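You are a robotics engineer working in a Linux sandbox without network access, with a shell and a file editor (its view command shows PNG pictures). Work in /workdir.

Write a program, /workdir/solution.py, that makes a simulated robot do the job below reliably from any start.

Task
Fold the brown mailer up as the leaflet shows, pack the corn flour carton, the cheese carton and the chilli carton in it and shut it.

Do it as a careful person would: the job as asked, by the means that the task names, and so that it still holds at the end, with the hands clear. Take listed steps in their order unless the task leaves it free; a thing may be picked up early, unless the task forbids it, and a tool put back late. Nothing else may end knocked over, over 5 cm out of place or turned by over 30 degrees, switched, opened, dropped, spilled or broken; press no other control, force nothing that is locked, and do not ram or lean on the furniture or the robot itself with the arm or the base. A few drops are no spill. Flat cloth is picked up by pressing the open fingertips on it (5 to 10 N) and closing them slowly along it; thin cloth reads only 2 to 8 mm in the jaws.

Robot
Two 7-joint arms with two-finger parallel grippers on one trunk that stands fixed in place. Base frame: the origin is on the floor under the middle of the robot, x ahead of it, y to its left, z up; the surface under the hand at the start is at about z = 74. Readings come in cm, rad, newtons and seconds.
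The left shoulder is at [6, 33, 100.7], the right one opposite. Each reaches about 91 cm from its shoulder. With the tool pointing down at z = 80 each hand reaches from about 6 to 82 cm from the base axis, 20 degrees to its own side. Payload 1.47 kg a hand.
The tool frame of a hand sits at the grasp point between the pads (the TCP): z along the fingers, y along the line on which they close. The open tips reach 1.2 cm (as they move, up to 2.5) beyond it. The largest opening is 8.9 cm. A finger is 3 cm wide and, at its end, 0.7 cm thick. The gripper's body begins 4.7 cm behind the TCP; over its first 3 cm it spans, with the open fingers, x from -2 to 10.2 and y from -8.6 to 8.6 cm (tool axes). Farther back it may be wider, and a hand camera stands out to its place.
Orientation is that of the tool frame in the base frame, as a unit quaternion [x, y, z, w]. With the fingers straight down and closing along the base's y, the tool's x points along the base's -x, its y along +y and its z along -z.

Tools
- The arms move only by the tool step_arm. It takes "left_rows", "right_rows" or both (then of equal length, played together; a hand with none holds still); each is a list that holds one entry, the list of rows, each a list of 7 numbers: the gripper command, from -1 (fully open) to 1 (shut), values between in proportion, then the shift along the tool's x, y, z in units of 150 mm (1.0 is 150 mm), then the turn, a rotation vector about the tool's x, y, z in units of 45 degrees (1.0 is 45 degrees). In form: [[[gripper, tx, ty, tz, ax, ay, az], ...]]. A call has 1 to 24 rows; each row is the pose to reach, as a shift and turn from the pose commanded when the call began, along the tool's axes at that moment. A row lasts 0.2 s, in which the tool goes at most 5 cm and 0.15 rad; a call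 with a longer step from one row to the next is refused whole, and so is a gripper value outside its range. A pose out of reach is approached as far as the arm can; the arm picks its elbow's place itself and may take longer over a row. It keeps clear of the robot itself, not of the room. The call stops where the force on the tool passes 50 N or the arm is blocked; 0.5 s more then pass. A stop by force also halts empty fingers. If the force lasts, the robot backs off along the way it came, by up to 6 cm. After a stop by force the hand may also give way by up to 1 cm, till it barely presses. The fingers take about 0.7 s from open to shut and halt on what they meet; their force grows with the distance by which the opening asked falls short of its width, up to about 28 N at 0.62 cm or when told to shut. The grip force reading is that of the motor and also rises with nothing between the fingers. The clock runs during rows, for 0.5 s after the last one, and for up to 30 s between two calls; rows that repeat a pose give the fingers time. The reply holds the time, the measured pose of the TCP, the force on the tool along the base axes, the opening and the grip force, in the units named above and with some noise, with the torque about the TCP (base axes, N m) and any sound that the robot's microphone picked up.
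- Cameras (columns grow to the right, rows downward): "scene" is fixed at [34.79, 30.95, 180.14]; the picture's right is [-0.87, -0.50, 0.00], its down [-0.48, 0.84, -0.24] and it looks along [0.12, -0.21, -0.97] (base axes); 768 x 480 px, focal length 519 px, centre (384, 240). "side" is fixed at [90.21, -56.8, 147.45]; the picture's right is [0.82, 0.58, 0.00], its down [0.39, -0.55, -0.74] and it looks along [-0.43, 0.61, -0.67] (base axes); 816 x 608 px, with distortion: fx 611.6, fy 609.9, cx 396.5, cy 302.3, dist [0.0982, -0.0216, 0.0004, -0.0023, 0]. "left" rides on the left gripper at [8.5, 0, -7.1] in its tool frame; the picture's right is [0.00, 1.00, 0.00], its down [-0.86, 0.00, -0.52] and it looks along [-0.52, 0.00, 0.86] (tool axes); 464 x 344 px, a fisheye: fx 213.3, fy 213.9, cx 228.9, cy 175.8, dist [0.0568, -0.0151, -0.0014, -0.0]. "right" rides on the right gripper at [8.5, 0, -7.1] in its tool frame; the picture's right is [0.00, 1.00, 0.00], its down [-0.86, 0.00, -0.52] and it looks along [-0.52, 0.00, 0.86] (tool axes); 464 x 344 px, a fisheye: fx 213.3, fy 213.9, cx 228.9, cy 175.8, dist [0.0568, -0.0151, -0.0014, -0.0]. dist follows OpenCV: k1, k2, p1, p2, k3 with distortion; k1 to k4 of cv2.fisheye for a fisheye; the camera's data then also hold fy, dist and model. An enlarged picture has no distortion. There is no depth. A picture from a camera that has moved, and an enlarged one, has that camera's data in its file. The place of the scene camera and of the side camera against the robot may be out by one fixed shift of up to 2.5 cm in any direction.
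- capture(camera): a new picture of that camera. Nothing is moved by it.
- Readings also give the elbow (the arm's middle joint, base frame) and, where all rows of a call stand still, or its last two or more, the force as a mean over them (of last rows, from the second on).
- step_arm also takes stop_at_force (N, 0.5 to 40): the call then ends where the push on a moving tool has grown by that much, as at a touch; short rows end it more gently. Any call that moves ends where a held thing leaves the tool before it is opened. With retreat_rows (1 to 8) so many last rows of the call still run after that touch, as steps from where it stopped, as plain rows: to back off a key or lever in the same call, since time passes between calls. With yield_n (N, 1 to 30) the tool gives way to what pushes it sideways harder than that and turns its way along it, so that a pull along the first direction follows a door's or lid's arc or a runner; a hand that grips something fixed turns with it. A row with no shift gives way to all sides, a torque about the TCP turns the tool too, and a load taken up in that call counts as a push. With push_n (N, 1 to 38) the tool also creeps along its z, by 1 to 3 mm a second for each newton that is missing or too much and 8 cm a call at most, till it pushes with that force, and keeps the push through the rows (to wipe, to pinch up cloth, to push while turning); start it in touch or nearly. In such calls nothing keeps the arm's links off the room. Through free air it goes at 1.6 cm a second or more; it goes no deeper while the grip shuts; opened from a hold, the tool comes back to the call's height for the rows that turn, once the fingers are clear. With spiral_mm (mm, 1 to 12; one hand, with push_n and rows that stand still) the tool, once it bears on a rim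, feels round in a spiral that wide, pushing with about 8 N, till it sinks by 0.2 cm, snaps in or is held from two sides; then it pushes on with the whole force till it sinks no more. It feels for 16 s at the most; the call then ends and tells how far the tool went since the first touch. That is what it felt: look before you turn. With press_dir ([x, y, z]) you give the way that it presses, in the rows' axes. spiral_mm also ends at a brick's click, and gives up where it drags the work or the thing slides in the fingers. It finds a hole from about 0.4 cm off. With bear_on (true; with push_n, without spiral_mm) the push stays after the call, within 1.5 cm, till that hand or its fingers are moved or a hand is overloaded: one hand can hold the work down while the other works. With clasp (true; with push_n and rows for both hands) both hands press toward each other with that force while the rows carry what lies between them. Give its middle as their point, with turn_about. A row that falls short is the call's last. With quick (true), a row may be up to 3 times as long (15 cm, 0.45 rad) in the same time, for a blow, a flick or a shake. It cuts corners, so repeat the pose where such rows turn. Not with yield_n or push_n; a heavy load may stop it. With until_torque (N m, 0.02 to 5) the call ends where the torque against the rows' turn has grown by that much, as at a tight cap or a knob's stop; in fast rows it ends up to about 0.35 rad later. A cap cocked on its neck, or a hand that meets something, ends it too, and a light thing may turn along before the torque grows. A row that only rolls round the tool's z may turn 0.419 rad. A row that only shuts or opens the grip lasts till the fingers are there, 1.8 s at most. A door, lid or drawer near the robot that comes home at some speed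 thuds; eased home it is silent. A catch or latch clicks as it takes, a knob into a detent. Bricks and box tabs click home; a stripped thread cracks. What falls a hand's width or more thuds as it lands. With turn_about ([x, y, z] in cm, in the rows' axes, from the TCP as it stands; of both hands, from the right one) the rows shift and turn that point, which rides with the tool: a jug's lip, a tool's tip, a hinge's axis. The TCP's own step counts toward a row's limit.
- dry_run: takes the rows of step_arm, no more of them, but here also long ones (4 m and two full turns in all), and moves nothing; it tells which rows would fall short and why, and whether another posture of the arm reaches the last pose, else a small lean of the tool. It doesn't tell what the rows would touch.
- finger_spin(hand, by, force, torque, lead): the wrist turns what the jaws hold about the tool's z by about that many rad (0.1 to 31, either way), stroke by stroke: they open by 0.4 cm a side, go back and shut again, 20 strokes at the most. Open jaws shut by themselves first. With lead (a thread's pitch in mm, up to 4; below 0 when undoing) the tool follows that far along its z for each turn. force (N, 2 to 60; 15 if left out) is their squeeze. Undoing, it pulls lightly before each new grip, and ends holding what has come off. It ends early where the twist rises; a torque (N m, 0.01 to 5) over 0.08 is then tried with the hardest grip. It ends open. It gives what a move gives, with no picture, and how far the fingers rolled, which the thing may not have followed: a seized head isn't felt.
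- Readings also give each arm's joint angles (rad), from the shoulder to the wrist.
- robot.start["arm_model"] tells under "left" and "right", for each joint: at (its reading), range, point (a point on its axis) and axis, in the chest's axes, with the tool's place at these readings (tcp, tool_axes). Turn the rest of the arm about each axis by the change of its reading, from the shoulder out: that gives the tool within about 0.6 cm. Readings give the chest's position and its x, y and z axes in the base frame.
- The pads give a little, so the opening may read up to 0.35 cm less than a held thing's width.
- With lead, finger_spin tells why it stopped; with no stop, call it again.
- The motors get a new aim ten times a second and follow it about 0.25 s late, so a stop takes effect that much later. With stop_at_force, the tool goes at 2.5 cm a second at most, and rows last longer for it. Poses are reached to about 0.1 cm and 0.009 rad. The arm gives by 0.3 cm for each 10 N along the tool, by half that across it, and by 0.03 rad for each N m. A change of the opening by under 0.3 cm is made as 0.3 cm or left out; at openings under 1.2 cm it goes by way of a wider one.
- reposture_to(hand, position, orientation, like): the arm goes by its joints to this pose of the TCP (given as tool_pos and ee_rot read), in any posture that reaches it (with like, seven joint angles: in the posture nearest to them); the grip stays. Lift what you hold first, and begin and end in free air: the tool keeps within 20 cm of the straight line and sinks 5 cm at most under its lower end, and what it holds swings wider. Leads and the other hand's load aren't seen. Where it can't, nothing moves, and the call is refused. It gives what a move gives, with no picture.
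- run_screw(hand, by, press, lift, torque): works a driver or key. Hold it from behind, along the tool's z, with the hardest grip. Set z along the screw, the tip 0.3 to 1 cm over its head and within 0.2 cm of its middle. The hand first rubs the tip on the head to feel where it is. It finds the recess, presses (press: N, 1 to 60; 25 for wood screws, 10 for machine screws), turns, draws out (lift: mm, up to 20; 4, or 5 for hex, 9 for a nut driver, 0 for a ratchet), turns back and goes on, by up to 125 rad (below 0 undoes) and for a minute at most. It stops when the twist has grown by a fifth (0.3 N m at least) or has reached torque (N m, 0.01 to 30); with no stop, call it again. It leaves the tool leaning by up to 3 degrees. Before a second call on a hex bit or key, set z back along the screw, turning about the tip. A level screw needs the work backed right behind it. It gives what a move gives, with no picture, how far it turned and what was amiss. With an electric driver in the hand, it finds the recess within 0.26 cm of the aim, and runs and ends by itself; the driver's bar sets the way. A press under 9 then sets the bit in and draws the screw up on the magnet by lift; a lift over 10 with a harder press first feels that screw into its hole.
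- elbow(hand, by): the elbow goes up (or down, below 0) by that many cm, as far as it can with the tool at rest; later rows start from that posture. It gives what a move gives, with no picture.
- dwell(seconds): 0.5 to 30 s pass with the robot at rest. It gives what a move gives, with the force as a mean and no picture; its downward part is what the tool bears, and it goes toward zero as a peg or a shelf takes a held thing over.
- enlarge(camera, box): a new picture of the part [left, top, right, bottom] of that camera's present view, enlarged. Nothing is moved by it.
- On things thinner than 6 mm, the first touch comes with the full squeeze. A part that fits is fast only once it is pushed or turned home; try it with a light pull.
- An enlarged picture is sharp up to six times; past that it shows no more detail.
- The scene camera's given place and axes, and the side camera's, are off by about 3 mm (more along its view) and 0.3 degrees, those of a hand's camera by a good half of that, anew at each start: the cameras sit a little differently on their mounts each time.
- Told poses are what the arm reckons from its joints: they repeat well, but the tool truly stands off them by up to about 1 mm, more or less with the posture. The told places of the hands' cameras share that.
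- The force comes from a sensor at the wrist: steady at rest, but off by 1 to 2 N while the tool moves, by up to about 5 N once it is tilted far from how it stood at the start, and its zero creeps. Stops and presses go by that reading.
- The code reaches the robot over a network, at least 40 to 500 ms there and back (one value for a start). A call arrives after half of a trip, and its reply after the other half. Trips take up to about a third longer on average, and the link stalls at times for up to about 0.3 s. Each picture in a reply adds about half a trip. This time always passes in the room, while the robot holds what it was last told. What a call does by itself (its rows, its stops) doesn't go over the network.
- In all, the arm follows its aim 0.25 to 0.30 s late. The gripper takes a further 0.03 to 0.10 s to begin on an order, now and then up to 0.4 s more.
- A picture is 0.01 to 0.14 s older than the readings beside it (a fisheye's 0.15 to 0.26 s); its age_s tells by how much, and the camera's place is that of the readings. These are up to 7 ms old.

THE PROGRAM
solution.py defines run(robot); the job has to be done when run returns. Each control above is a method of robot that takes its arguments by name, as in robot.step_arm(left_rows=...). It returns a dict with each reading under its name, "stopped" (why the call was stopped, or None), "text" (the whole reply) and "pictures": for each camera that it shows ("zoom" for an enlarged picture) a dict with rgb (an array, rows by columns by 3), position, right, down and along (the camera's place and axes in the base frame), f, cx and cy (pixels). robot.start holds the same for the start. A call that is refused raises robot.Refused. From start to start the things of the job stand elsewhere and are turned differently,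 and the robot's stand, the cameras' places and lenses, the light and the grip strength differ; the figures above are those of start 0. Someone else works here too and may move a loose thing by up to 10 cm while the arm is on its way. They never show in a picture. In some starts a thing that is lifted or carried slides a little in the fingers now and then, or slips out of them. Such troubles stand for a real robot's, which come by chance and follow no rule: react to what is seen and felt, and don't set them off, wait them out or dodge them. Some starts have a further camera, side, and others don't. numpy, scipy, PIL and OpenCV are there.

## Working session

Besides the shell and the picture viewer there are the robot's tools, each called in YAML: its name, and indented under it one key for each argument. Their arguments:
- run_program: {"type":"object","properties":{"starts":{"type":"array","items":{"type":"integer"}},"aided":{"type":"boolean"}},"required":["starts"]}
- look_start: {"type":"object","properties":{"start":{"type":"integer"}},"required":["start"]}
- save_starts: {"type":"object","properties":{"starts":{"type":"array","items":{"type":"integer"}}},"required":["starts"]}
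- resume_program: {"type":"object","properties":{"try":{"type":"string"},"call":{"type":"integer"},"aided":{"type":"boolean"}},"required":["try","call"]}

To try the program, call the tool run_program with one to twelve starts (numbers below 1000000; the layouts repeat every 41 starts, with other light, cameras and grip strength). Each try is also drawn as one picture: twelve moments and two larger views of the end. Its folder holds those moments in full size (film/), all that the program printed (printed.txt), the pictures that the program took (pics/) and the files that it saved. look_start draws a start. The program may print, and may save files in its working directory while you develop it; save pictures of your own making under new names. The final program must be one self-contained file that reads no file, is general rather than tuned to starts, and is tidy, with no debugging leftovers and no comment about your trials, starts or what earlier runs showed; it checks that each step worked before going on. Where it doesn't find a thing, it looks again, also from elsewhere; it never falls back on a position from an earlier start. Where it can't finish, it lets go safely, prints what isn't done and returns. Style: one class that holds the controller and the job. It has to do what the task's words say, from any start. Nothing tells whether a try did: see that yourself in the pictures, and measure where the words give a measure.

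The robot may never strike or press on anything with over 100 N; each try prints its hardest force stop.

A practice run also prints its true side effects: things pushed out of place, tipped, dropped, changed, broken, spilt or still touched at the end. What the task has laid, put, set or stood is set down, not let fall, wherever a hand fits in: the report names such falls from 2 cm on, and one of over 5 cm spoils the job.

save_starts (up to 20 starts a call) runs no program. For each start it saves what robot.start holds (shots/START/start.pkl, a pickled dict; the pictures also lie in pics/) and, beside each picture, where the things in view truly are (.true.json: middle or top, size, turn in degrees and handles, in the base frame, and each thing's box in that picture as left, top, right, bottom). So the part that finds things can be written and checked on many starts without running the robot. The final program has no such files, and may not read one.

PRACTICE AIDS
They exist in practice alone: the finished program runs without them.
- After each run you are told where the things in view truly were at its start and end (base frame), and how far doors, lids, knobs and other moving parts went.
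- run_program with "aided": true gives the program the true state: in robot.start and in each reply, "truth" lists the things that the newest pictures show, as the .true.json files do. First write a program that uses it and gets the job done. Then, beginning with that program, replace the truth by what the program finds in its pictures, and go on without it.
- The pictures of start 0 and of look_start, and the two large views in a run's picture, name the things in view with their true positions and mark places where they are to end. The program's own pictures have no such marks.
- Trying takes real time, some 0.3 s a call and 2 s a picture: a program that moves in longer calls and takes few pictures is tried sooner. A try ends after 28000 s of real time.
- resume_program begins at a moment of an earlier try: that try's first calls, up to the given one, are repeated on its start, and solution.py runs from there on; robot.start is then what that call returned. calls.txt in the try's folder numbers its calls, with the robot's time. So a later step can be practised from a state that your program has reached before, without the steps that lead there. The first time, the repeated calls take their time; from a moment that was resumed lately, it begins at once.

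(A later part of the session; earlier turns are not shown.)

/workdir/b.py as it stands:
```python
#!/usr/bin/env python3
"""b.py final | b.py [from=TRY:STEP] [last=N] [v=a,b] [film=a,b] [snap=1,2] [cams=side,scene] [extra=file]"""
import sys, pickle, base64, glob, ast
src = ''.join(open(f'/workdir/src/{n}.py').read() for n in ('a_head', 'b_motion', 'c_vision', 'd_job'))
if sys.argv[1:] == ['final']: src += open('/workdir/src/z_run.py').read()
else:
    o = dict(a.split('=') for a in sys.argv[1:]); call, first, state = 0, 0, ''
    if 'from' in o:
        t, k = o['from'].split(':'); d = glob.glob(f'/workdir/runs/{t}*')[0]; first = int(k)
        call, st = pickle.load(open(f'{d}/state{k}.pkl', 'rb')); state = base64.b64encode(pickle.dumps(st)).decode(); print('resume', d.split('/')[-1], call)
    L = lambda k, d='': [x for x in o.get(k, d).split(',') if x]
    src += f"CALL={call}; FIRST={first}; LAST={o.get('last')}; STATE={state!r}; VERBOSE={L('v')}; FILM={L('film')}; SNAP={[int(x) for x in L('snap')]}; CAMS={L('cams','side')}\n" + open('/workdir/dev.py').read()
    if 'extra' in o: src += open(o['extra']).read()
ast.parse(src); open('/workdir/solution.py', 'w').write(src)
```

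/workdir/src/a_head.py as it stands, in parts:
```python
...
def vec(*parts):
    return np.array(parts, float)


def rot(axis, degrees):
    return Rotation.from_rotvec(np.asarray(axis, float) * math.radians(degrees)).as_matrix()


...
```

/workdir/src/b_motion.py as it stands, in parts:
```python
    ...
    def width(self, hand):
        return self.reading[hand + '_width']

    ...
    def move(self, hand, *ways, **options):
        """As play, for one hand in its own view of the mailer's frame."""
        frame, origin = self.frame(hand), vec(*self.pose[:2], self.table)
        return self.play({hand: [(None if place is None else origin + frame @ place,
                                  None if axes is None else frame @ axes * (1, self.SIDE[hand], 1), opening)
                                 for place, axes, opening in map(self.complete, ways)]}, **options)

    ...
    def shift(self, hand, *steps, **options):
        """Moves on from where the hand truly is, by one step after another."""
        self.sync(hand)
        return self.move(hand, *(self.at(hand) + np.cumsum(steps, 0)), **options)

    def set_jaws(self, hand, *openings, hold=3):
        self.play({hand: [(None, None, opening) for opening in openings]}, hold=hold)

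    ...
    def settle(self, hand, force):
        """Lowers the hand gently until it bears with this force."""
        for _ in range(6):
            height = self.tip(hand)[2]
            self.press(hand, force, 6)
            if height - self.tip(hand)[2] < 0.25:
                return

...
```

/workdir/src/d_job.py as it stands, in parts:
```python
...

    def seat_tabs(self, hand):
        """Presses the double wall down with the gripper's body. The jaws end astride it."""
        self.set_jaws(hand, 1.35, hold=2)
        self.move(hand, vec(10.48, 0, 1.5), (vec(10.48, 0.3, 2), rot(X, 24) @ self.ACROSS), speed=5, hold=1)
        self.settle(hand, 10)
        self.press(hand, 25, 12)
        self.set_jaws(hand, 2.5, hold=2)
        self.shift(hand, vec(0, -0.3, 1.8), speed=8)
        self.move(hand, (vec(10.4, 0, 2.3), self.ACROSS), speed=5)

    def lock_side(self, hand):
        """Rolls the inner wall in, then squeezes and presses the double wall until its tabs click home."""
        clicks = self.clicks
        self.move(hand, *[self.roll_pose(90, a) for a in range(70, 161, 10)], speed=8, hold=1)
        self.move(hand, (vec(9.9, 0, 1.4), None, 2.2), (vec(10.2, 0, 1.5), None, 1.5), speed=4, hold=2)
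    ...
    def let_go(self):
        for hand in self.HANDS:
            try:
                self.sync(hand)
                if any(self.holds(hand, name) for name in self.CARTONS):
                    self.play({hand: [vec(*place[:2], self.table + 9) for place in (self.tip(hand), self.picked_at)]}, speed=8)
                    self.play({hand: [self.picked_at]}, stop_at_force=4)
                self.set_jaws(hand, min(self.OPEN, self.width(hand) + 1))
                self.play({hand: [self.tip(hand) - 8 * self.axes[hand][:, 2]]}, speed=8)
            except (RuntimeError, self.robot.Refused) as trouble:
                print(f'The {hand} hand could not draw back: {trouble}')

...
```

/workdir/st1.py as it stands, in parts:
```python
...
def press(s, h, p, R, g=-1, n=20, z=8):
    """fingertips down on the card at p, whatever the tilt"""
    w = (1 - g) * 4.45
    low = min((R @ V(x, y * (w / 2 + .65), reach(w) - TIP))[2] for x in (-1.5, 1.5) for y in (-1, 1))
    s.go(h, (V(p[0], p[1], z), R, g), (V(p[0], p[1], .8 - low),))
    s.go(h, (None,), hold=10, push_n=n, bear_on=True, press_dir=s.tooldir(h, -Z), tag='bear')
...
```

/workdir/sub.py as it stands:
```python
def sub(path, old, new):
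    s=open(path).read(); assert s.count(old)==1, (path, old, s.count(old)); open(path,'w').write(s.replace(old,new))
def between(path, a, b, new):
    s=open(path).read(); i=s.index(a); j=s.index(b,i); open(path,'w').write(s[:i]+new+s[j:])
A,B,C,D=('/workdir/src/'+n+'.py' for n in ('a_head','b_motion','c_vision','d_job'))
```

resume_program:
  try: "070_start12"
  call: 190
  aided: true

```text
start 12: the program ran to its end; ended at 537 s after 78 calls; force stops 0; side effects: tb box left back ear is still touched; tb box right roll is still touched; tb box left front ear is still touched; picture: runs/077_start12/film.png
truly, at the start (base frame, cm): brown mailer middle [47.6, -5.0, 74.1], turned -103.0 degrees; corn flour carton middle [51.3, 31.9, 75.0], turned 40.0 degrees; brown mailer inside top [47.9, -5.1, 74.3], turned -103.0 degrees; cheese carton middle [46.0, -37.6, 74.9], turned -8.0 degrees; chilli carton middle [75.0, -25.9, 74.9], turned 178.0 degrees; brown mailer right inner wall middle [42.7, -25.7, 74.1], turned to 0.0 degrees (shut 90.0, open 0.0); brown mailer right wall top middle [43.5, -22.2, 74.1], turned to 0.0 degrees (shut 90.0, open 0.0); brown mailer right back ear middle [53.8, -20.2, 74.1], turned to 0.0 degrees (shut 90.0, open 0.0); brown mailer right outer wall middle [44.3, -18.8, 74.1], turned to 0.0 degrees (shut 90.0, open 0.0); brown mailer right lid wing middle [63.5, -21.3, 74.1], turned to 0.0 degrees (shut 90.0, open 0.0); brown mailer right front ear middle [35.2, -15.9, 74.1], turned to -0.0 degrees (shut 90.0, open 0.0); brown mailer left front ear middle [41.4, 10.2, 74.1], turned to -0.0 degrees (shut 90.0, open 0.0); brown mailer back wall middle [57.0, -7.2, 74.1], turned to -0.0 degrees (shut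 90.0, open 0.0); brown mailer front wall middle [38.2, -2.8, 74.1], turned to 0.0 degrees (shut 90.0, open 0.0); brown mailer left outer wall middle [50.8, 8.7, 74.1], turned to 0.0 degrees (shut 90.0, open 0.0); brown mailer lid middle [66.2, -9.4, 74.1], turned to -0.0 degrees (shut 90.0, open 0.0)
truly, at the end (base frame, cm): brown mailer middle [48.0, -3.3, 74.1], turned -89.0 degrees; corn flour carton middle [51.0, 32.9, 75.0], turned 20.0 degrees; brown mailer inside top [48.4, -3.3, 74.3], turned -89.0 degrees; cheese carton middle [47.0, -39.0, 74.9], turned -20.0 degrees; chilli carton middle [65.1, -39.1, 74.9], turned 160.0 degrees; brown mailer right outer wall middle [48.2, -14.1, 77.4], turned to 90.0 degrees (shut 90.0, open 0.0); brown mailer right front ear middle [44.7, -13.9, 77.3], turned to 89.6 degrees (shut 90.0, open 0.0); brown mailer right wall top middle [48.2, -13.7, 80.7], turned to 82.1 degrees (shut 90.0, open 0.0); brown mailer left front ear middle [44.2, 7.3, 77.3], turned to 85.9 degrees (shut 90.0, open 0.0); brown mailer left back ear middle [51.4, 7.6, 77.4], turned to 83.4 degrees (shut 90.0, open 0.0); brown mailer left outer wall middle [47.7, 10.2, 76.1], turned to 37.2 degrees (shut 90.0, open 0.0); brown mailer left wall top middle [47.6, 13.0, 78.3], turned to 1.2 degrees (shut 90.0, open 0.0); brown mailer left inner wall middle [47.5, 15.7, 80.6], turned to 1.3 degrees (shut 90.0, open 0.0); brown mailer left lid wing middle [54.9, 9.0, 87.0], turned to -0.9 degrees (shut 90.0, open 0.0); brown mailer front wall middle [41.5, -3.4, 77.4], turned to 89.2 degrees (shut 90.0, open 0.0); brown mailer right lid wing middle [55.4, -15.2, 87.0], turned to 1.3 degrees (shut 90.0, open 0.0)
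truly, parts that move: brown mailer right inner wall turns from 90 (shut) to 0 (open) degrees: 0 at the start, 0 to 114.2 on the way, 98.8 at the end; brown mailer right wall top turns from 90 (shut) to 0 (open) degrees: 0 at the start, 0 to 82.2 on the way, 82.1 at the end; brown mailer right back ear turns from 90 (shut) to 0 (open) degrees: 0 at the start, 0 to 109.4 on the way, 90 at the end; brown mailer right outer wall turns from 90 (shut) to 0 (open) degrees: 0 at the start, 0 to 97.2 on the way, 90 at the end; brown mailer right lid wing turns from 90 (shut) to 0 (open) degrees: 0 at the start, 0 to 1.3 on the way, 1.3 at the end; brown mailer right front ear turns from 90 (shut) to 0 (open) degrees: -0 at the start, -0 to 118.5 on the way, 89.6 at the end; brown mailer left front ear turns from 90 (shut) to 0 (open) degrees: -0 at the start, -0 to 88.9 on the way, 85.9 at the end; brown mailer back wall turns from 90 (shut) to 0 (open) degrees: -0 at the start, -0 to 64.1 on the way, 64 at the end
```

```bash
cd /workdir && cut -c1-260 runs/$(ls runs | grep start12 | tail -1)/log.txt
```

```text
9 rolling the right side wall #190 t=0 real=0
clamped: [ 8.6 -0.   7.2] F[ 1.3 -0.   0.8] w6.0 | o:[10.7 -0.1  5.1] F[ 0.3 -1.   7.5] w3.96 c0 ROW=90.4 RWT=43.1 RIW=10.4 RFE=90.0(44.9,3.2) RBE=90.0(51.9,3.3) FW=92.1 M [48.1, -3.1, 74.1]
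roll160: [9.5 0.  1.5] F[-1.3  0.9  0.2] w2.91 | o:[10.7 -0.1  5.1] F[ 0.  -0.8  7.4] w3.96 c0 ROW=88.5 RWT=70.6 RIW=89.6 RFE=89.5(44.9,3.2) FW=91.3 M [48.1, -3.0, 74.1]
1.5: [10.2 -0.   1.5] F[-2.2  0.2 -1.4] w1.53 | o:[10.7 -0.1  5.1] F[-0.   0.8  6.5] w3.93 c0 ROW=89.6 RWT=70.4 RIW=104.0 RFE=89.6(44.9,3.3) M [48.1, -3.1, 74.2]
sq: [10.5 -0.   1.5] F[ 1.2 -0.1 -0.7] w0.93 | o:[10.7 -0.1  5.1] F[-1.2 -0.   6.8] w3.93 c0 ROW=90.0 RWT=68.8 RIW=111.3 RFE=89.6(44.9,3.2) M [48.1, -3.2, 74.2]
seat: [10.4 -0.   2.3] F[-1.5 -0.1 -0.7] w2.55 | o:[10.7 -0.1  5.1] F[-0.8 -0.1  7.4] w3.93 c0 ROW=89.3 RWT=61.5 RIW=106.1 RFE=89.6(44.8,3.3) M [48.0, -3.3, 74.2]
clamped: [10.4 -0.   2.3] F[-1.4  0.2 -0.7] w2.55 | o:[10.7 -0.1  5.2] F[-0.4  0.6  4.8] w5.19 c0 ROW=89.2 RWT=61.1 RIW=106.0 RFE=89.5(44.6,3.4) M [48.0, -3.3, 74.2]
sq: [10.5 -0.   1.5] F[-2.6  0.1 -0.7] w0.93 | o:[10.7 -0.1  5.2] F[ 0.5 -0.1  6.7] w5.25 c0 ROW=90.1 RWT=65.7 RIW=114.2 RFE=89.7(44.6,3.4) M [48.1, -3.3, 74.1]
on: [10.4  0.3  1.5] F[ 1.  -3.   9.9] w1.32 | o:[10.7 -0.1  5.2] F[0.2 0.4 5.8] w5.19 c0 ROW=90.0 RWT=69.3 RIW=107.5 RFE=89.7(44.6,3.4) FW=88.0 M [48.0, -3.3, 74.1]
p25: [10.3  0.3  1.4] F[ 2.8 -6.3 23.7] w1.32 | o:[10.7 -0.1  5.2] F[0.3 0.5 5.7] w5.19 c0 ROW=90.4 RWT=69.4 RIW=107.4 RFE=90.0(44.6,3.4) FW=87.9 M [48.0, -3.3, 74.1]
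w1.0: [10.3  0.3  1.4] F[ 4.2 -5.9 26.1] w1.23 | o:[10.7 -0.1  5.2] F[0.3 0.5 5.9] w5.19 c0 ROW=90.3 RWT=68.9 RIW=107.9 RFE=89.9(44.6,3.4) FW=87.8 M [48.0, -3.3, 74.1]
   #259 first_side:1319 l:[10.7 -0.1  5.2] F[0.1 0.  5.4] w5.19 r:[10.5  0.3  1.3] F[ 4.5 -3.5 23.5] w0.96 ['heard: click, click']
w0: [10.5  0.3  1.3] F[ 4.5 -3.5 23.5] w0.96 | o:[10.7 -0.1  5.2] F[0.1 0.  5.4] w5.19 c2 ROW=89.8 RWT=82.2 RIW=98.8 RFE=89.6(44.7,3.3) FW=89.0 M [48.0, -3.2, 74.1]
open: [10.5  0.3  1.3] F[ 0.5 -1.9  3. ] w2.43 | o:[10.7 -0.1  5.2] F[0.3 0.  5.1] w5.19 c2 ROW=90.0 RWT=82.1 RFE=89.6(44.7,3.3) FW=89.2 M [48.0, -3.3, 74.1]
FAILED RuntimeError('end') 
  [fail #268] M48.0,-3.3,-89 
```

```bash
cd /workdir && cp -r src bak/src077
python3 - <<'EOF'
from sub import *
between(D, '    def seat_tabs(self, hand):', '        self.set_jaws(hand, 2.5, hold=2)\n        self.shift(hand, vec(0, -0.3, 1.8)', '''    def seat_tabs(self, hand):
        """Presses the double wall down with the gripper's body. The jaws end astride it.

        Tabs that stand beside their slots are drawn over them by shutting the jaws under the press.
        """
        clicks = self.clicks
        self.set_jaws(hand, 1.35, hold=2)
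        self.move(hand, vec(10.48, 0, 1.5), (vec(10.48, 0.3, 2), rot(X, 24) @ self.ACROSS), speed=5, hold=1)
        self.settle(hand, 10)
        self.press(hand, 25, 12)
        if self.clicks == clicks:
            for opening in (0, 1.35):
                self.press(hand, 25, 12, (None, None, opening))
''')
sub(D, "min(self.OPEN, self.width(hand) + 1)", "min(self.OPEN, self.width(hand) + 4)")
EOF
./b.py snap=15 cams=scene,side v=peel; cat sm.py lk.py
```

```text
#!/usr/bin/env python3
"""sm.py RUN... : condensed log"""
import sys, glob, re
for a in sys.argv[1:]:
  for d in sorted(glob.glob(f'/workdir/runs/{a}*')):
    print('==', d.split('/')[-1]); out = []; seen = {}
    for l in open(d + '/log.txt'):
        l = l.rstrip()
        m = re.match(r'(\d+) .* #(\d+) t=(\d+)', l)
        if m: out.append(f'\n{m[1]}@{m[2]}' if False else f'<{m[1]}@{m[2]}>'); continue
        m = re.match(r'\s+loc#(\d+) err ([-\d.]+),([-\d.]+),([-\d]+) sh([\d.]+)(.*)\|(.*)', l)
        if m:
            if max(abs(float(m[2])), abs(float(m[3]))) > .5 or abs(int(m[4])) > 1.5 or float(m[5]) < .78: out.append('\n' + l.strip()[:150] + '\n')
            else:
                ch = []
                for k, v in re.findall(r'(\w+)=(-?\d+)', m[7]):
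                    if abs(seen.get(k, 0) - int(v)) > 5: ch.append(f'{k}{v}'); seen[k] = int(v)
                out += ch
            continue
        if 'instead' in l and l.endswith('False') and float(re.search(r'm=([\d.]+)', l)[1]) < .2: continue
        if "click, click']" in l: out.append('click' + re.search(r'#\d+', l)[0]); continue
        m = re.match(r"\s+#\d+ peel.*r:\[\s*\S+\s+\S+\s+(\S+)\s*\] F\[\s*\S+\s+(\S+)", l)
        if m and "['" not in l:
            if float(m[1]) > 1 or float(m[2]) > 6: out.append("p" + m[2])
            continue
        if l.startswith('  inbox'): out.append(l.strip()[6:]); continue
        if l.endswith("['HELD-LEFT']"): out.append('HL'); continue
        m = re.match(r'\s+carton (\w+).* True \[\s*(\S+)\s+(\S+)\s+(\S+)\s*\] \(\[(\S+), (\S+), (\S+)\]', l)
        if m and float(m[7]) > 75.1 and abs(float(m[3]) - float(m[6])) < .7: out.append(f'{m[1]}({m[5]},{m[6]})'); continue
        out.append('\n' + re.sub(r'\s+', ' ', l)[:210] + '\n')
    print(re.sub(r'\n\s*\n', '\n', ' '.join(out)).replace('\n ', '\n').strip())
#!/usr/bin/env python3
"""lk.py RUN: side wall forces, compact"""
import sys,glob,re
for d in sorted(glob.glob(f'runs/{sys.argv[1]}*')):
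    o=[]; last=None
    for l in open(d+'/full.txt'):
        n=re.search(r' (lock_side|seat_tabs|squeeze_side):', l)
        if not n: continue
        h=re.search(r'\| ([lr])\d',l)[1]
        m=re.search(h+r':\[\s*(\S+)\s+(\S+)\s+(\S+)\s*\] F\[\s*(\S+)\s+(\S+)\s+(\S+)\s*\] w(\S+)',l)
        if (h,n[1])!=last: o.append(f' {h.upper()}-{n[1][:4]}:'); last=(h,n[1])
        f={'spread_sides':f'{-float(m[4]):.0f}N/','squeeze_side':f'{float(m[6]):.0f}N/' if float(m[6])>6 else ''}.get(n[1],'')
        if float(m[7])<2.4 or '*' in l or n[1]=='spread_sides': o.append(f+f"{float(m[7]):.2f}"+('*'*l.count('click'))+('STOP' if 'limit' in l else ''))
    print(d[5:],*o)
```

run_program:
  starts: [12,14,18,1]
  aided: true

```text
start 12: the program ran to its end; ended at 851 s after 372 calls; force stops 0; side effects: none; picture: runs/078_start12/film.png
truly, at the start (base frame, cm): brown mailer middle [47.6, -5.0, 74.1], turned -103.0 degrees; corn flour carton middle [51.3, 31.9, 75.0], turned 40.0 degrees; brown mailer inside top [47.9, -5.1, 74.3], turned -103.0 degrees; cheese carton middle [46.0, -37.6, 74.9], turned -8.0 degrees; chilli carton middle [75.0, -25.9, 74.9], turned 178.0 degrees; brown mailer right inner wall middle [42.7, -25.7, 74.1], turned to 0.0 degrees (shut 90.0, open 0.0); brown mailer right wall top middle [43.5, -22.2, 74.1], turned to 0.0 degrees (shut 90.0, open 0.0); brown mailer right back ear middle [53.8, -20.2, 74.1], turned to 0.0 degrees (shut 90.0, open 0.0); brown mailer right outer wall middle [44.3, -18.8, 74.1], turned to 0.0 degrees (shut 90.0, open 0.0); brown mailer right lid wing middle [63.5, -21.3, 74.1], turned to 0.0 degrees (shut 90.0, open 0.0); brown mailer right front ear middle [35.2, -15.9, 74.1], turned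 to -0.0 degrees (shut 90.0, open 0.0); brown mailer left front ear middle [41.4, 10.2, 74.1], turned to -0.0 degrees (shut 90.0, open 0.0); brown mailer back wall middle [57.0, -7.2, 74.1], turned to -0.0 degrees (shut 90.0, open 0.0); brown mailer front wall middle [38.2, -2.8, 74.1], turned to 0.0 degrees (shut 90.0, open 0.0); brown mailer left outer wall middle [50.8, 8.7, 74.1], turned to 0.0 degrees (shut 90.0, open 0.0); brown mailer lid middle [66.2, -9.4, 74.1], turned to -0.0 degrees (shut 90.0, open 0.0)
truly, at the end (base frame, cm): brown mailer right wall top middle [47.6, -14.1, 80.7], turned to 88.3 degrees (shut 90.0, open 0.0); brown mailer left wall top middle [47.2, 7.0, 80.6], turned to 90.9 degrees (shut 90.0, open 0.0); brown mailer right outer wall middle [47.6, -14.4, 77.4], turned to 89.6 degrees (shut 90.0, open 0.0); brown mailer right lid wing middle [47.6, -13.3, 78.0], turned to 89.2 degrees (shut 90.0, open 0.0); brown mailer left outer wall middle [47.2, 7.3, 77.4], turned to 89.6 degrees (shut 90.0, open 0.0); brown mailer right inner wall middle [47.6, -13.7, 77.5], turned to 91.1 degrees (shut 90.0, open 0.0); brown mailer left lid wing middle [47.2, 6.2, 78.0], turned to 89.1 degrees (shut 90.0, open 0.0); brown mailer left inner wall middle [47.2, 6.6, 77.4], turned to 88.5 degrees (shut 90.0, open 0.0); brown mailer lid middle [47.4, -3.6, 80.4], turned to 91.0 degrees (shut 90.0, open 0.0); brown mailer front wall middle [41.0, -3.7, 77.4], turned to 89.2 degrees (shut 90.0, open 0.0); brown mailer tuck flap middle [41.3, -3.7, 77.3], turned to 88.7 degrees (shut 90.0, open 0.0); brown mailer back wall middle [53.7, -3.5, 77.4], turned to 91.2 degrees (shut 90.0, open 0.0)
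truly, parts that move: brown mailer right inner wall turns from 90 (shut) to 0 (open) degrees: 0 at the start, -0.1 to 109.2 on the way, 91.1 at the end; brown mailer right wall top turns from 90 (shut) to 0 (open) degrees: 0 at the start, 0 to 98 on the way, 88.3 at the end; brown mailer right back ear turns from 90 (shut) to 0 (open) degrees: 0 at the start, -4.9 to 157.6 on the way, 89.6 at the end; brown mailer right outer wall turns from 90 (shut) to 0 (open) degrees: 0 at the start, 0 to 97 on the way, 89.6 at the end; brown mailer right lid wing turns from 90 (shut) to 0 (open) degrees: 0 at the start, -1.7 to 168.3 on the way, 89.2 at the end; brown mailer right front ear turns from 90 (shut) to 0 (open) degrees: -0 at the start, -4.1 to 168.9 on the way, 89.6 at the end; brown mailer left front ear turns from 90 (shut) to 0 (open) degrees: -0 at the start, -4.1 to 170.8 on the way, 89.6 at the end; brown mailer back wall turns from 90 (shut) to 0 (open) degrees: -0 at the start, -0 to 137.8 on the way, 91.2 at the end

start 14: the program ran to its end; ended at 554 s after 243 calls; force stops 0; side effects: none; picture: runs/078_start14/film.png
truly, at the start (base frame, cm): brown mailer middle [57.3, 11.0, 74.1], turned -80.0 degrees; corn flour carton middle [49.6, 41.7, 75.0], turned 20.0 degrees; brown mailer inside top [57.7, 11.1, 74.3], turned -80.0 degrees; cheese carton middle [48.5, -21.5, 74.9], turned -108.0 degrees; chilli carton middle [74.1, -12.2, 74.9], turned -25.0 degrees; brown mailer right front ear middle [50.4, -3.8, 74.1], turned to -0.0 degrees (shut 90.0, open 0.0); brown mailer left front ear middle [45.6, 22.5, 74.1], turned to -0.0 degrees (shut 90.0, open 0.0); brown mailer right wall top middle [60.5, -6.4, 74.1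], turned to 0.0 degrees (shut 90.0, open 0.0); brown mailer right outer wall middle [59.9, -2.8, 74.1], turned to 0.0 degrees (shut 90.0, open 0.0); brown mailer right inner wall middle [61.2, -9.8, 74.1], turned to 0.0 degrees (shut 90.0, open 0.0); brown mailer left wall top middle [54.1, 28.4, 74.1], turned to 0.0 degrees (shut 90.0, open 0.0); brown mailer left inner wall middle [53.5, 31.9, 74.1], turned to 0.0 degrees (shut 90.0, open 0.0); brown mailer front wall middle [47.9, 9.3, 74.1], turned to 0.0 degrees (shut 90.0, open 0.0); brown mailer left outer wall middle [54.8, 24.9, 74.1], turned to 0.0 degrees (shut 90.0, open 0.0); brown mailer right back ear middle [69.1, -0.4, 74.1], turned to 0.0 degrees (shut 90.0, open 0.0); brown mailer left back ear middle [64.3, 25.9, 74.1], turned to 0.0 degrees (shut 90.0, open 0.0)
truly, at the end (base frame, cm): brown mailer middle [52.6, -4.1, 74.1], turned -88.0 degrees; corn flour carton middle [49.6, 41.7, 75.0], turned 20.0 degrees; brown mailer inside top [53.0, -4.1, 74.3], turned -88.0 degrees; cheese carton middle [47.8, -40.1, 74.9], turned -20.0 degrees; chilli carton middle [66.0, -40.0, 74.9], turned -20.0 degrees; brown mailer right inner wall middle [53.1, -15.6, 81.1], turned to 67.6 degrees (shut 90.0, open 0.0); brown mailer right wall top middle [53.2, -18.6, 79.8], turned to 39.6 degrees (shut 90.0, open 0.0); brown mailer right front ear middle [48.4, -15.1, 78.0], turned to 83.9 degrees (shut 90.0, open 0.0); brown mailer right back ear middle [57.9, -15.0, 78.1], turned to 79.0 degrees (shut 90.0, open 0.0); brown mailer right outer wall middle [53.1, -16.8, 76.8], turned to 55.1 degrees (shut 90.0, open 0.0); brown mailer right lid wing middle [64.0, -15.8, 86.2], turned to 1.2 degrees (shut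 90.0, open 0.0); brown mailer left lid wing middle [63.0, 8.4, 86.2], turned to -0.0 degrees (shut 90.0, open 0.0); brown mailer left inner wall middle [51.8, 14.9, 80.5], turned to 1.1 degrees (shut 90.0, open 0.0); brown mailer left wall top middle [51.9, 12.2, 78.3], turned to 1.0 degrees (shut 90.0, open 0.0); brown mailer left front ear middle [47.5, 6.7, 78.0], turned to 79.5 degrees (shut 90.0, open 0.0); brown mailer left back ear middle [57.0, 7.2, 78.1], turned to 76.2 degrees (shut 90.0, open 0.0)
truly, parts that move: brown mailer right front ear turns from 90 (shut) to 0 (open) degrees: -0 at the start, -7.2 to 162.4 on the way, 83.9 at the end; brown mailer left front ear turns from 90 (shut) to 0 (open) degrees: -0 at the start, -7.2 to 171.4 on the way, 79.5 at the end; brown mailer right wall top turns from 90 (shut) to 0 (open) degrees: 0 at the start, 0 to 70.3 on the way, 39.6 at the end; brown mailer right outer wall turns from 90 (shut) to 0 (open) degrees: 0 at the start, 0 to 96.1 on the way, 55.1 at the end; brown mailer right inner wall turns from 90 (shut) to 0 (open) degrees: 0 at the start, -0.1 to 120.5 on the way, 67.6 at the end; brown mailer left wall top turns from 90 (shut) to 0 (open) degrees: 0 at the start, -0.1 to 7.4 on the way, 1 at the end; brown mailer left inner wall turns from 90 (shut) to 0 (open) degrees: 0 at the start, 0 to 6.6 on the way, 1.1 at the end; brown mailer front wall turns from 90 (shut) to 0 (open) degrees: 0 at the start, 0 to 137.8 on the way, 80.7 at the end

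start 18: the program ran to its end; ended at 873 s after 363 calls; force stops 0; side effects: none; picture: runs/078_start18/film.png
truly, at the start (base frame, cm): brown mailer middle [56.8, -7.9, 74.1], turned -103.0 degrees; corn flour carton middle [66.6, 30.0, 75.0], turned -110.0 degrees; brown mailer inside top [57.2, -8.0, 74.3], turned -103.0 degrees; cheese carton middle [49.0, -44.7, 74.9], turned 32.0 degrees; chilli carton middle [65.8, -32.1, 74.9], turned -26.0 degrees; brown mailer left front ear middle [50.4, 7.2, 74.1], turned to -0.0 degrees (shut 90.0, open 0.0); brown mailer right inner wall middle [52.2, -28.7, 74.1], turned to 0.0 degrees (shut 90.0, open 0.0); brown mailer front wall middle [47.4, -5.9, 74.1], turned to 0.0 degrees (shut 90.0, open 0.0); brown mailer right wall top middle [53.0, -25.2, 74.1], turned to 0.0 degrees (shut 90.0, open 0.0); brown mailer right outer wall middle [53.7, -21.7, 74.1], turned to 0.0 degrees (shut 90.0, open 0.0); brown mailer right front ear middle [44.6, -18.9, 74.1], turned to -0.0 degrees (shut 90.0, open 0.0); brown mailer left outer wall middle [59.9, 5.8, 74.1], turned to 0.0 degrees (shut 90.0, open 0.0); brown mailer left wall top middle [60.7, 9.3, 74.1], turned to 0.0 degrees (shut 90.0, open 0.0); brown mailer right back ear middle [63.2, -23.1, 74.1], turned to 0.0 degrees (shut 90.0, open 0.0); brown mailer left inner wall middle [61.4, 12.8, 74.1], turned to 0.0 degrees (shut 90.0, open 0.0)
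truly, at the end (base frame, cm): brown mailer left wall top middle [52.7, 6.0, 80.7], turned to 89.2 degrees (shut 90.0, open 0.0); brown mailer right wall top middle [52.7, -15.0, 80.7], turned to 88.1 degrees (shut 90.0, open 0.0); brown mailer left outer wall middle [52.7, 6.3, 77.4], turned to 89.6 degrees (shut 90.0, open 0.0); brown mailer right outer wall middle [52.7, -15.4, 77.4], turned to 89.6 degrees (shut 90.0, open 0.0); brown mailer left lid wing middle [52.7, 5.2, 78.0], turned to 89.1 degrees (shut 90.0, open 0.0); brown mailer right lid wing middle [52.7, -14.2, 78.0], turned to 90.6 degrees (shut 90.0, open 0.0); brown mailer left inner wall middle [52.7, 5.6, 77.5], turned to 90.2 degrees (shut 90.0, open 0.0); brown mailer right inner wall middle [52.7, -14.7, 77.5], turned to 91.2 degrees (shut 90.0, open 0.0); brown mailer lid middle [52.7, -4.5, 80.4], turned to 90.9 degrees (shut 90.0, open 0.0); brown mailer front wall middle [46.2, -4.5, 77.4], turned to 89.2 degrees (shut 90.0, open 0.0); brown mailer tuck flap middle [46.5, -4.5, 77.3], turned to 88.7 degrees (shut 90.0, open 0.0); brown mailer back wall middle [59.0, -4.5, 77.4], turned to 91.2 degrees (shut 90.0, open 0.0)
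truly, parts that move: brown mailer left front ear turns from 90 (shut) to 0 (open) degrees: -0 at the start, -6 to 165.2 on the way, 89.6 at the end; brown mailer right inner wall turns from 90 (shut) to 0 (open) degrees: 0 at the start, -0.1 to 109.5 on the way, 91.2 at the end; brown mailer front wall turns from 90 (shut) to 0 (open) degrees: 0 at the start, 0 to 136.9 on the way, 89.2 at the end; brown mailer right wall top turns from 90 (shut) to 0 (open) degrees: 0 at the start, 0 to 98.4 on the way, 88.1 at the end; brown mailer right outer wall turns from 90 (shut) to 0 (open) degrees: 0 at the start, 0 to 96 on the way, 89.6 at the end; brown mailer right front ear turns from 90 (shut) to 0 (open) degrees: -0 at the start, -6 to 161.2 on the way, 89.6 at the end; brown mailer left outer wall turns from 90 (shut) to 0 (open) degrees: 0 at the start, 0 to 91.3 on the way, 89.6 at the end; brown mailer left wall top turns from 90 (shut) to 0 (open) degrees: 0 at the start, -0.1 to 99.2 on the way, 89.2 at the end

start 1: the program ran to its end; ended at 928 s after 374 calls; force stops 0; side effects: none; picture: runs/078_start1/film.png
truly, at the start (base frame, cm): brown mailer middle [37.4, 3.9, 74.1], turned -63.0 degrees; corn flour carton middle [51.4, 34.2, 75.0], turned -164.0 degrees; brown mailer inside top [37.8, 4.1, 74.3], turned -63.0 degrees; cheese carton middle [41.0, -23.9, 74.9], turned 165.0 degrees; chilli carton middle [30.5, -31.6, 74.9], turned 166.0 degrees; brown mailer right inner wall middle [47.2, -14.9, 74.1], turned to 0.0 degrees (shut 90.0, open 0.0); brown mailer right wall top middle [45.6, -11.8, 74.1], turned to 0.0 degrees (shut 90.0, open 0.0); brown mailer back wall middle [46.0, 8.4, 74.1], turned to -0.0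 degrees (shut 90.0, open 0.0); brown mailer left back ear middle [39.7, 20.2, 74.1], turned to 0.0 degrees (shut 90.0, open 0.0); brown mailer right outer wall middle [43.9, -8.6, 74.1], turned to 0.0 degrees (shut 90.0, open 0.0); brown mailer lid middle [54.4, 12.8, 74.1], turned to -0.0 degrees (shut 90.0, open 0.0); brown mailer left lid wing middle [48.9, 23.6, 74.1], turned to 0.0 degrees (shut 90.0, open 0.0); brown mailer right front ear middle [35.1, -12.3, 74.1], turned to -0.0 degrees (shut 90.0, open 0.0); brown mailer left outer wall middle [30.9, 16.5, 74.1], turned to 0.0 degrees (shut 90.0, open 0.0); brown mailer right back ear middle [52.0, -3.5, 74.1], turned to 0.0 degrees (shut 90.0, open 0.0); brown mailer left wall top middle [29.3, 19.7, 74.1], turned to 0.0 degrees (shut 90.0, open 0.0)
truly, at the end (base frame, cm): brown mailer right wall top middle [43.9, -13.7, 80.7], turned to 88.1 degrees (shut 90.0, open 0.0); brown mailer left wall top middle [42.5, 7.3, 80.6], turned to 92.2 degrees (shut 90.0, open 0.0); brown mailer right outer wall middle [43.9, -14.0, 77.4], turned to 89.6 degrees (shut 90.0, open 0.0); brown mailer right lid wing middle [43.9, -12.9, 78.0], turned to 89.1 degrees (shut 90.0, open 0.0); brown mailer left outer wall middle [42.5, 7.7, 77.4], turned to 89.6 degrees (shut 90.0, open 0.0); brown mailer right inner wall middle [43.9, -13.3, 77.5], turned to 91.3 degrees (shut 90.0, open 0.0); brown mailer left lid wing middle [42.6, 6.5, 78.0], turned to 89.1 degrees (shut 90.0, open 0.0); brown mailer left inner wall middle [42.5, 6.9, 77.4], turned to 87.2 degrees (shut 90.0, open 0.0); brown mailer lid middle [43.2, -3.2, 80.4], turned to 90.9 degrees (shut 90.0, open 0.0); brown mailer front wall middle [36.8, -3.6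, 77.4], turned to 89.2 degrees (shut 90.0, open 0.0); brown mailer tuck flap middle [37.1, -3.6, 77.3], turned to 88.7 degrees (shut 90.0, open 0.0); brown mailer back wall middle [49.5, -2.8, 77.4], turned to 91.2 degrees (shut 90.0, open 0.0); mailer leaflet middle [79.3, 10.0, 87.3], turned -85.0 degrees
truly, parts that move: brown mailer right inner wall turns from 90 (shut) to 0 (open) degrees: 0 at the start, -0.1 to 109.1 on the way, 91.3 at the end; brown mailer right wall top turns from 90 (shut) to 0 (open) degrees: 0 at the start, 0 to 98.7 on the way, 88.1 at the end; brown mailer back wall turns from 90 (shut) to 0 (open) degrees: -0 at the start, -0 to 137.7 on the way, 91.2 at the end; brown mailer left back ear turns from 90 (shut) to 0 (open) degrees: 0 at the start, -4.8 to 163.5 on the way, 89.6 at the end; brown mailer right outer wall turns from 90 (shut) to 0 (open) degrees: 0 at the start, 0 to 96.8 on the way, 89.6 at the end; brown mailer lid turns from 90 (shut) to 0 (open) degrees: -0 at the start, -19.7 to 91 on the way, 90.9 at the end; brown mailer left lid wing turns from 90 (shut) to 0 (open) degrees: 0 at the start, -0.8 to 164.8 on the way, 89.1 at the end; brown mailer right front ear turns from 90 (shut) to 0 (open) degrees: -0 at the start, -1.3 to 168.1 on the way, 89.6 at the end
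```

```bash
cd /workdir && ./sm.py 078 | cut -c1-330; ./lk.py 078
```

```text
== 078_start1
<0@0> 
edge 20.25 [ 37.4 4. -62.3] {'corn flour': array([51.2, 34. , 16.7]), 'cheese': array([ 41.1, -23.8, -14.9]), 'chilli': array([ 30.4, -31.6, -13.4])}
<1@3> <2@36> HL <3@51> p7. p4.7 p-0.1 <4@75> BW85 L7 BW35 FW28 <5@95> <6@115> FW71 BW71 <7@130> FW56 RFE88 BW53 FW75 RBE82 LFE90 LBE86 <8@160> BW66 LOW43 <9@187> click#205 <10@213> BW89 FW87 RBE90 RIW90 ROW90 RWT89 click#226 LIW87 LOW90 LWT92 <11@241> corn -2.8 true(-2.8,0.2,z75.3,0) corn -6.2 true(-6.2,0.2,z75.3,-1) <12@273> ch
[end #374] M43.2,-3.2,-86 BW=91 FW=89 LFE=90 LIW=87 LLW=89 LOW=90 LWT=92 L=91 RBE=90 RFE=90 RIW=91 RLW=89 ROW=90 RWT=88 TF=89
DONE #374 t=924 real=1374
== 078_start12
<0@0> 
edge 35.0 [ 47.5 -4.9 -103.3] {'corn flour': array([51.1, 31.8, 39.7]), 'cheese': array([ 46.1, -37.5, 171.8]), 'chilli': array([ 75. , -26. , -5.9])}
<1@3> <2@48> <3@62> p6.5 p3.8 p0.5 <4@85> BW86 L7 BW36 FW28 <5@105> <6@111> FW71 BW70 <7@126> FW56 RFE88 BW51 FW75 RBE81 LFE89 LBE85 <8@157> BW65 LOW43 ROW43 <9@187> click#203 <10@211> BW88 FW89 RBE90 RIW90 ROW90 RWT90 HL click#224 LIW88 LOW90 LWT91 <11@238> corn -2.9 true(-2.9,0.2,z75.3,0) corn -6.0 true(-6.1,0.3,z75.3,-1) <12@
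[end #372] M47.4,-3.6,-89 BW=91 FW=89 LFE=90 LIW=88 LLW=89 LOW=90 LWT=91 L=91 RBE=90 RFE=90 RIW=91 RLW=89 ROW=90 RWT=88 TF=89
DONE #372 t=849 real=1295
== 078_start14
<0@0> 
edge 40.0 [ 57.4 10.6 -79.6] {'corn flour': array([49.7, 41.4, 20.3]), 'cheese': array([ 48.7, -22. , -107.3]), 'chilli': array([ 74.3, -12.7, -24.4])}
<1@3> <2@25> <3@39> p6.1 p7.8 p5. p-0. <4@66> BW85 L8 BW35 FW28 <5@86> <6@92> FW72 BW69 <7@107> FW58 RFE84 BW50 FW75 RBE79 LFE89 LBE86 <8@138> BW66 LOW43 ROW42 <9@169> HL 
FAILED RuntimeError('the right side wall did not lock')
[fail #239] M52.6,-3.4,-88 LBE=77 LFE=80 LOW=37 RBE=89 RFE=90 RIW=105 ROW=89 RWT=58
== 078_start18
<0@0> 
UNTWIST right [-1.2 -0.5 0.8 2. 0.4 1.5 2.7] [ 1.1 -0.7 -0.7 2.2 -0.4 1.6 -2.6]
edge 40.25 [ 57.1 -8.3 -102.7] {'corn flour': array([ 66.9, 29.6, 248. ]), 'cheese': array([ 49.1, -45. , 31.2]), 'chilli': array([ 66.1, -32.6, -27.7])}
<1@5> <2@27> <3@35> p6.9 p4.1 p0.1 <4@63> BW84 L6 BW34 FW28 <5@83> <6@89> FW72 BW70 <7@104> FW59 RFE84 BW50 FW75 RBE80 LFE86 
UNTWIST left [-1.3 0.6 1.8 2. -0.6 1.3 -2.4] [ 1.1 -0.8 -0.7 2.1 -0.4 1.6 -2.6]
LBE87 <8@137> BW66 LOW43 ROW42 <9@168> click#186 <10@194> BW87 FW89 RBE90 RFE90 RIW90 ROW90 RWT89 click#208 
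UNTWIST left [-1.3 0.5 1.8 2. -0.6 1.3 -2.5] [ 1.1 -0.8 -0.7 2.2 -0.4 1.6 -2.6]
LIW90 LOW90 LWT89 <11@224> corn -2.2 true(-2.3,0.2,z75.3,-1) corn -6.2 true(-6.3,0.3,z75.3,-2) <12@256> chee 2.6 true(2.7,-0.2,z75.2,0) chee 6.5 true(6.6,-0.2,z75.2,0) <13@289> chil 0.4 true(0.4,-0.1,z75.2,0) <14@314> HL RLW91 TF65 L-4 <15@348> LLW88 
[end #363] M52.7,-4.5,-90 BW=91 FW=89 LBE=90 LFE=90 LIW=90 LLW=89 LOW=90 LWT=89 L=91 RFE=90 RIW=91 RLW=91 ROW=90 RWT=88 TF=89
DONE #363 t=870 real=1309
078_start1  R-lock:  R-sque: 2.24 0.97  R-seat: 1.32 1.32 1.36** 1.36 1.44  R-sque: 0.97  L-lock:  L-sque: 0.92  L-seat: 1.32 1.36** 1.36 1.36 1.32
078_start12  R-lock: 2.16  R-sque: 0.93  R-seat: 1.32 1.32 1.32** 1.32 1.35  R-sque: 0.93  L-lock: 2.16  L-sque: 0.93  L-seat: 1.32 1.32 1.32** 1.32 1.35
078_start14  R-lock: 1.68  R-sque: 0.92  R-seat: 1.36 1.41 1.45 1.45 1.51 1.36 1.47  R-sque: 0.92  R-seat: 1.36 1.41 1.45 1.45 1.47 1.41 1.47  R-sque: 0.97  R-seat: 1.36 1.41 1.45 1.45 1.47 1.36 1.45  R-sque: 0.92  R-seat: 1.36 1.41 1.45 1.45 1.47 1.36 1.45  R-sque: 0.92  R-seat: 1.36 1.41 1.45 1.45 1.47 1.36 1.45
078_start18  R-lock:  R-sque: 2.20 6N/0.97  R-seat: 1.33 1.37 1.40** 1.40 1.48  R-sque: 0.97  L-lock:  L-sque: 2.20 0.94  L-seat: 1.33 1.37 1.40** 1.40 1.48
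```

```bash
cd /workdir && sed -n '/^7 /,$p' runs/078_start14/log.txt | cut -c1-200; grep -E "start_roll|let_go_wall|clamp_ears|lock_side|squeeze_side|seat_tabs" runs/078_start14/full.txt | head -26 | cut -d'|' -f1 | cut -c1-170
```

```text
7 folding the ears #107 t=236 real=307
  loc#113 err 0.2,-0.4,0 sh0.94 L~0 B~70 F~57 | M52.1,-2.9,-88 BW=69 FW=58 RFE=84
     instead RFE n=332 m=0.01 False
  loc#119 err 0.2,-0.2,-0 sh0.99 L~-0 F~56 B~51 | M52.1,-2.9,-88 BW=50 FW=58 RFE=84
     instead RBE n=701 m=0.00 False
  loc#120 err 0.2,-0.2,-0 sh0.99 L~0 F~56 B~51 | M52.1,-2.9,-88 BW=50 FW=58 RFE=84
  loc#126 err 0.1,-0.3,0 sh0.94 L~0 B~53 | M52.3,-2.9,-88 BW=51 FW=75 RBE=79 RFE=84
  loc#132 err 0.2,-0.4,-0 sh0.94 L~1 B~54 | M52.3,-2.9,-88 BW=53 FW=75 LFE=89 RBE=79 RFE=84
     instead LFE n=0 m=0.00 False
  loc#138 err 0.1,-0.4,-0 sh0.95 L~-0 B~51 | M52.4,-2.9,-88 BW=50 FW=75 LBE=86 LFE=89 RBE=79 RFE=84
     instead LBE n=706 m=0.00 False
8 raising the side walls #138 t=306 real=443
  loc#152 err 0.1,-0.4,-0 sh0.84 L~0 B~68 LO~44 | M52.3,-2.9,-88 BW=66 FW=75 LFE=89 RBE=79 RFE=84
     instead LO n=2613 m=0.01 False
  loc#157 err 0.1,-0.4,-0 sh0.85 L~0 B~68 F~72 | M52.3,-2.9,-88 LBE=86 LFE=89 LOW=43 RBE=79 RFE=84
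  loc#160 err 0.1,-0.3,-0 sh0.96 L~-0 B~66 | M52.4,-2.8,-88 BW=66 FW=75 LBE=86 LFE=89 LOW=43 RBE=78 RFE=84
  loc#169 err 0.2,-0.3,-0 sh0.97 L~-0 B~65 RO~43 | M52.4,-2.8,-88 BW=64 FW=75 LBE=86 LFE=89 LOW=43 RFE=84 ROW=42
     instead RO n=2528 m=0.00 False
9 rolling the right side wall #169 t=376 real=570
   #181 lock_side:1012 l:[10.6  0.   6. ] F[0.3 0.  3.7] w5.0 r:[ 9.5 -0.   1.5] F[-1.6  0.7  2.2] w2.88 ['HELD-LEFT']
FAILED RuntimeError('the right side wall did not lock') 
  [fail #239] M52.6,-3.4,-88 LBE=77 LFE=80 LOW=37 RBE=89 RFE=90 RIW=105 ROW=89 RWT=58
   #153 let_go_wall:912 r:[ 5.8 -7.2  2.9] F[ 0.3 -0.4  0. ] w3.99  
   #154 let_go_wall:913 r:[ 8.6 -7.3 12. ] F[ 0.4 -0.4 -0.1] w3.99  
   #170 start_roll:963 r:[22.6  0.   2.1] F[ 0.2 -0.6  0. ] w0.0  
   #171 start_roll:964 r:[11.4 -0.  11.2] F[ 0.7 -0.3 -0.1] w0.0  
   #172 start_roll:965 r:[ 8.6 -0.   7.2] F[1.  0.2 3. ] w6.01  
   #174 let_go_wall:912 l:[ 5.8 -7.3  2.9] F[-0.   0.7  0.8] w3.99  
   #175 let_go_wall:913 l:[ 8.8 -7.2 12. ] F[-0.4  1.1  0.7] w3.99  
   #176 clamp_ears:973 l:[10.7  0.6  6.6] F[-0.1 -0.1  0.9] w8.88  
   #177 clamp_ears:974 l:[10.7  0.8  5.7] F[ 0.6 -0.2  4.6] w8.97  
   #178 clamp_ears:975 l:[10.7  0.1  5.9] F[ 0.8 -0.9  7.9] w3.72  
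   #179 clamp_ears:977 l:[10.6  0.   6. ] F[0.2 0.2 5.2] w4.72  
   #181 lock_side:1012 l:[10.6  0.   6. ] F[0.3 0.  3.7] w5.0 r:[ 9.5 -0.   1.5] F[-1.6  0.7  2.2] w2.88 ['HELD-LEFT'] 
   #182 lock_side:1013 l:[10.6  0.   6. ] F[0.  0.  3.9] w5.04 r:[10.2  0.   1.5] F[ 0.4 -0.6  0. ] w1.68  
   #183 squeeze_side:986 l:[10.6  0.   6. ] F[ 0.2 -0.1  4.2] w5.04 r:[10.5 -0.   1.5] F[ 0.2 -0.6 -0.3] w0.92  
   #184 seat_tabs:998 l:[10.6  0.   6. ] F[-0.1  0.1  4.3] w5.04 r:[10.5 -0.   1.5] F[-1.2  0.   0.4] w1.36  
   #185 seat_tabs:999 l:[10.6  0.   6. ] F[-0.   0.1  3.9] w5.04 r:[10.5  0.3  2. ] F[ 1.6 -0.9 -0.5] w1.41  
   #186 seat_tabs:1000 l:[10.6  0.   6. ] F[0.2 0.4 3.8] w5.04 r:[10.5  0.4  1.6] F[ 2.5 -0.5  8.6] w1.45  
   #187 seat_tabs:1000 l:[10.6  0.   6. ] F[-0.   0.3  3.6] w5.04 r:[10.4  0.4  1.6] F[ 4.3 -2.3 11.7] w1.45  
   #188 seat_tabs:1001 l:[10.6  0.   6. ] F[0.2 0.7 3.3] w5.0 r:[10.4  0.4  1.5] F[ 6.4 -5.6 26.7] w1.51  
   #189 seat_tabs:1004 l:[10.6  0.   6. ] F[ 1.  -0.8  4.1] w5.04 r:[10.5  0.3  1.4] F[ 7.8 -5.1 24.9] w1.36  
   #190 seat_tabs:1004 l:[10.6  0.   6. ] F[ 0.9 -0.6  4.2] w5.04 r:[10.4  0.3  1.4] F[ 6.  -4.9 24.1] w1.47  
   #191 seat_tabs:1005 l:[10.6  0.   6. ] F[ 0.6 -1.1  4.3] w5.04 r:[10.4  0.3  1.4] F[ 0.4 -0.8  1.4] w2.56  
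   #192 seat_tabs:1006 l:[10.6  0.   6. ] F[-0.2 -0.6  4.2] w5.04 r:[10.5 -0.1  2.2] F[-0.5 -0.4 -0.7] w2.56  
   #193 seat_tabs:1007 l:[10.6  0.   6. ] F[-0.3 -0.3  4.4] w5.04 r:[10.4  0.   2.3] F[-0.4 -0.7  0.6] w2.56  
   #194 squeeze_side:986 l:[10.6  0.   6. ] F[0.8 0.3 4.2] w5.04 r:[10.5 -0.   1.5] F[ 1.  -1.3  0. ] w0.92  
   #195 seat_tabs:998 l:[10.6  0.   6. ] F[0.2 0.5 4. ] w5.04 r:[10.5 -0.   1.5] F[-0.9 -0.7 -0.3] w1.36  
```

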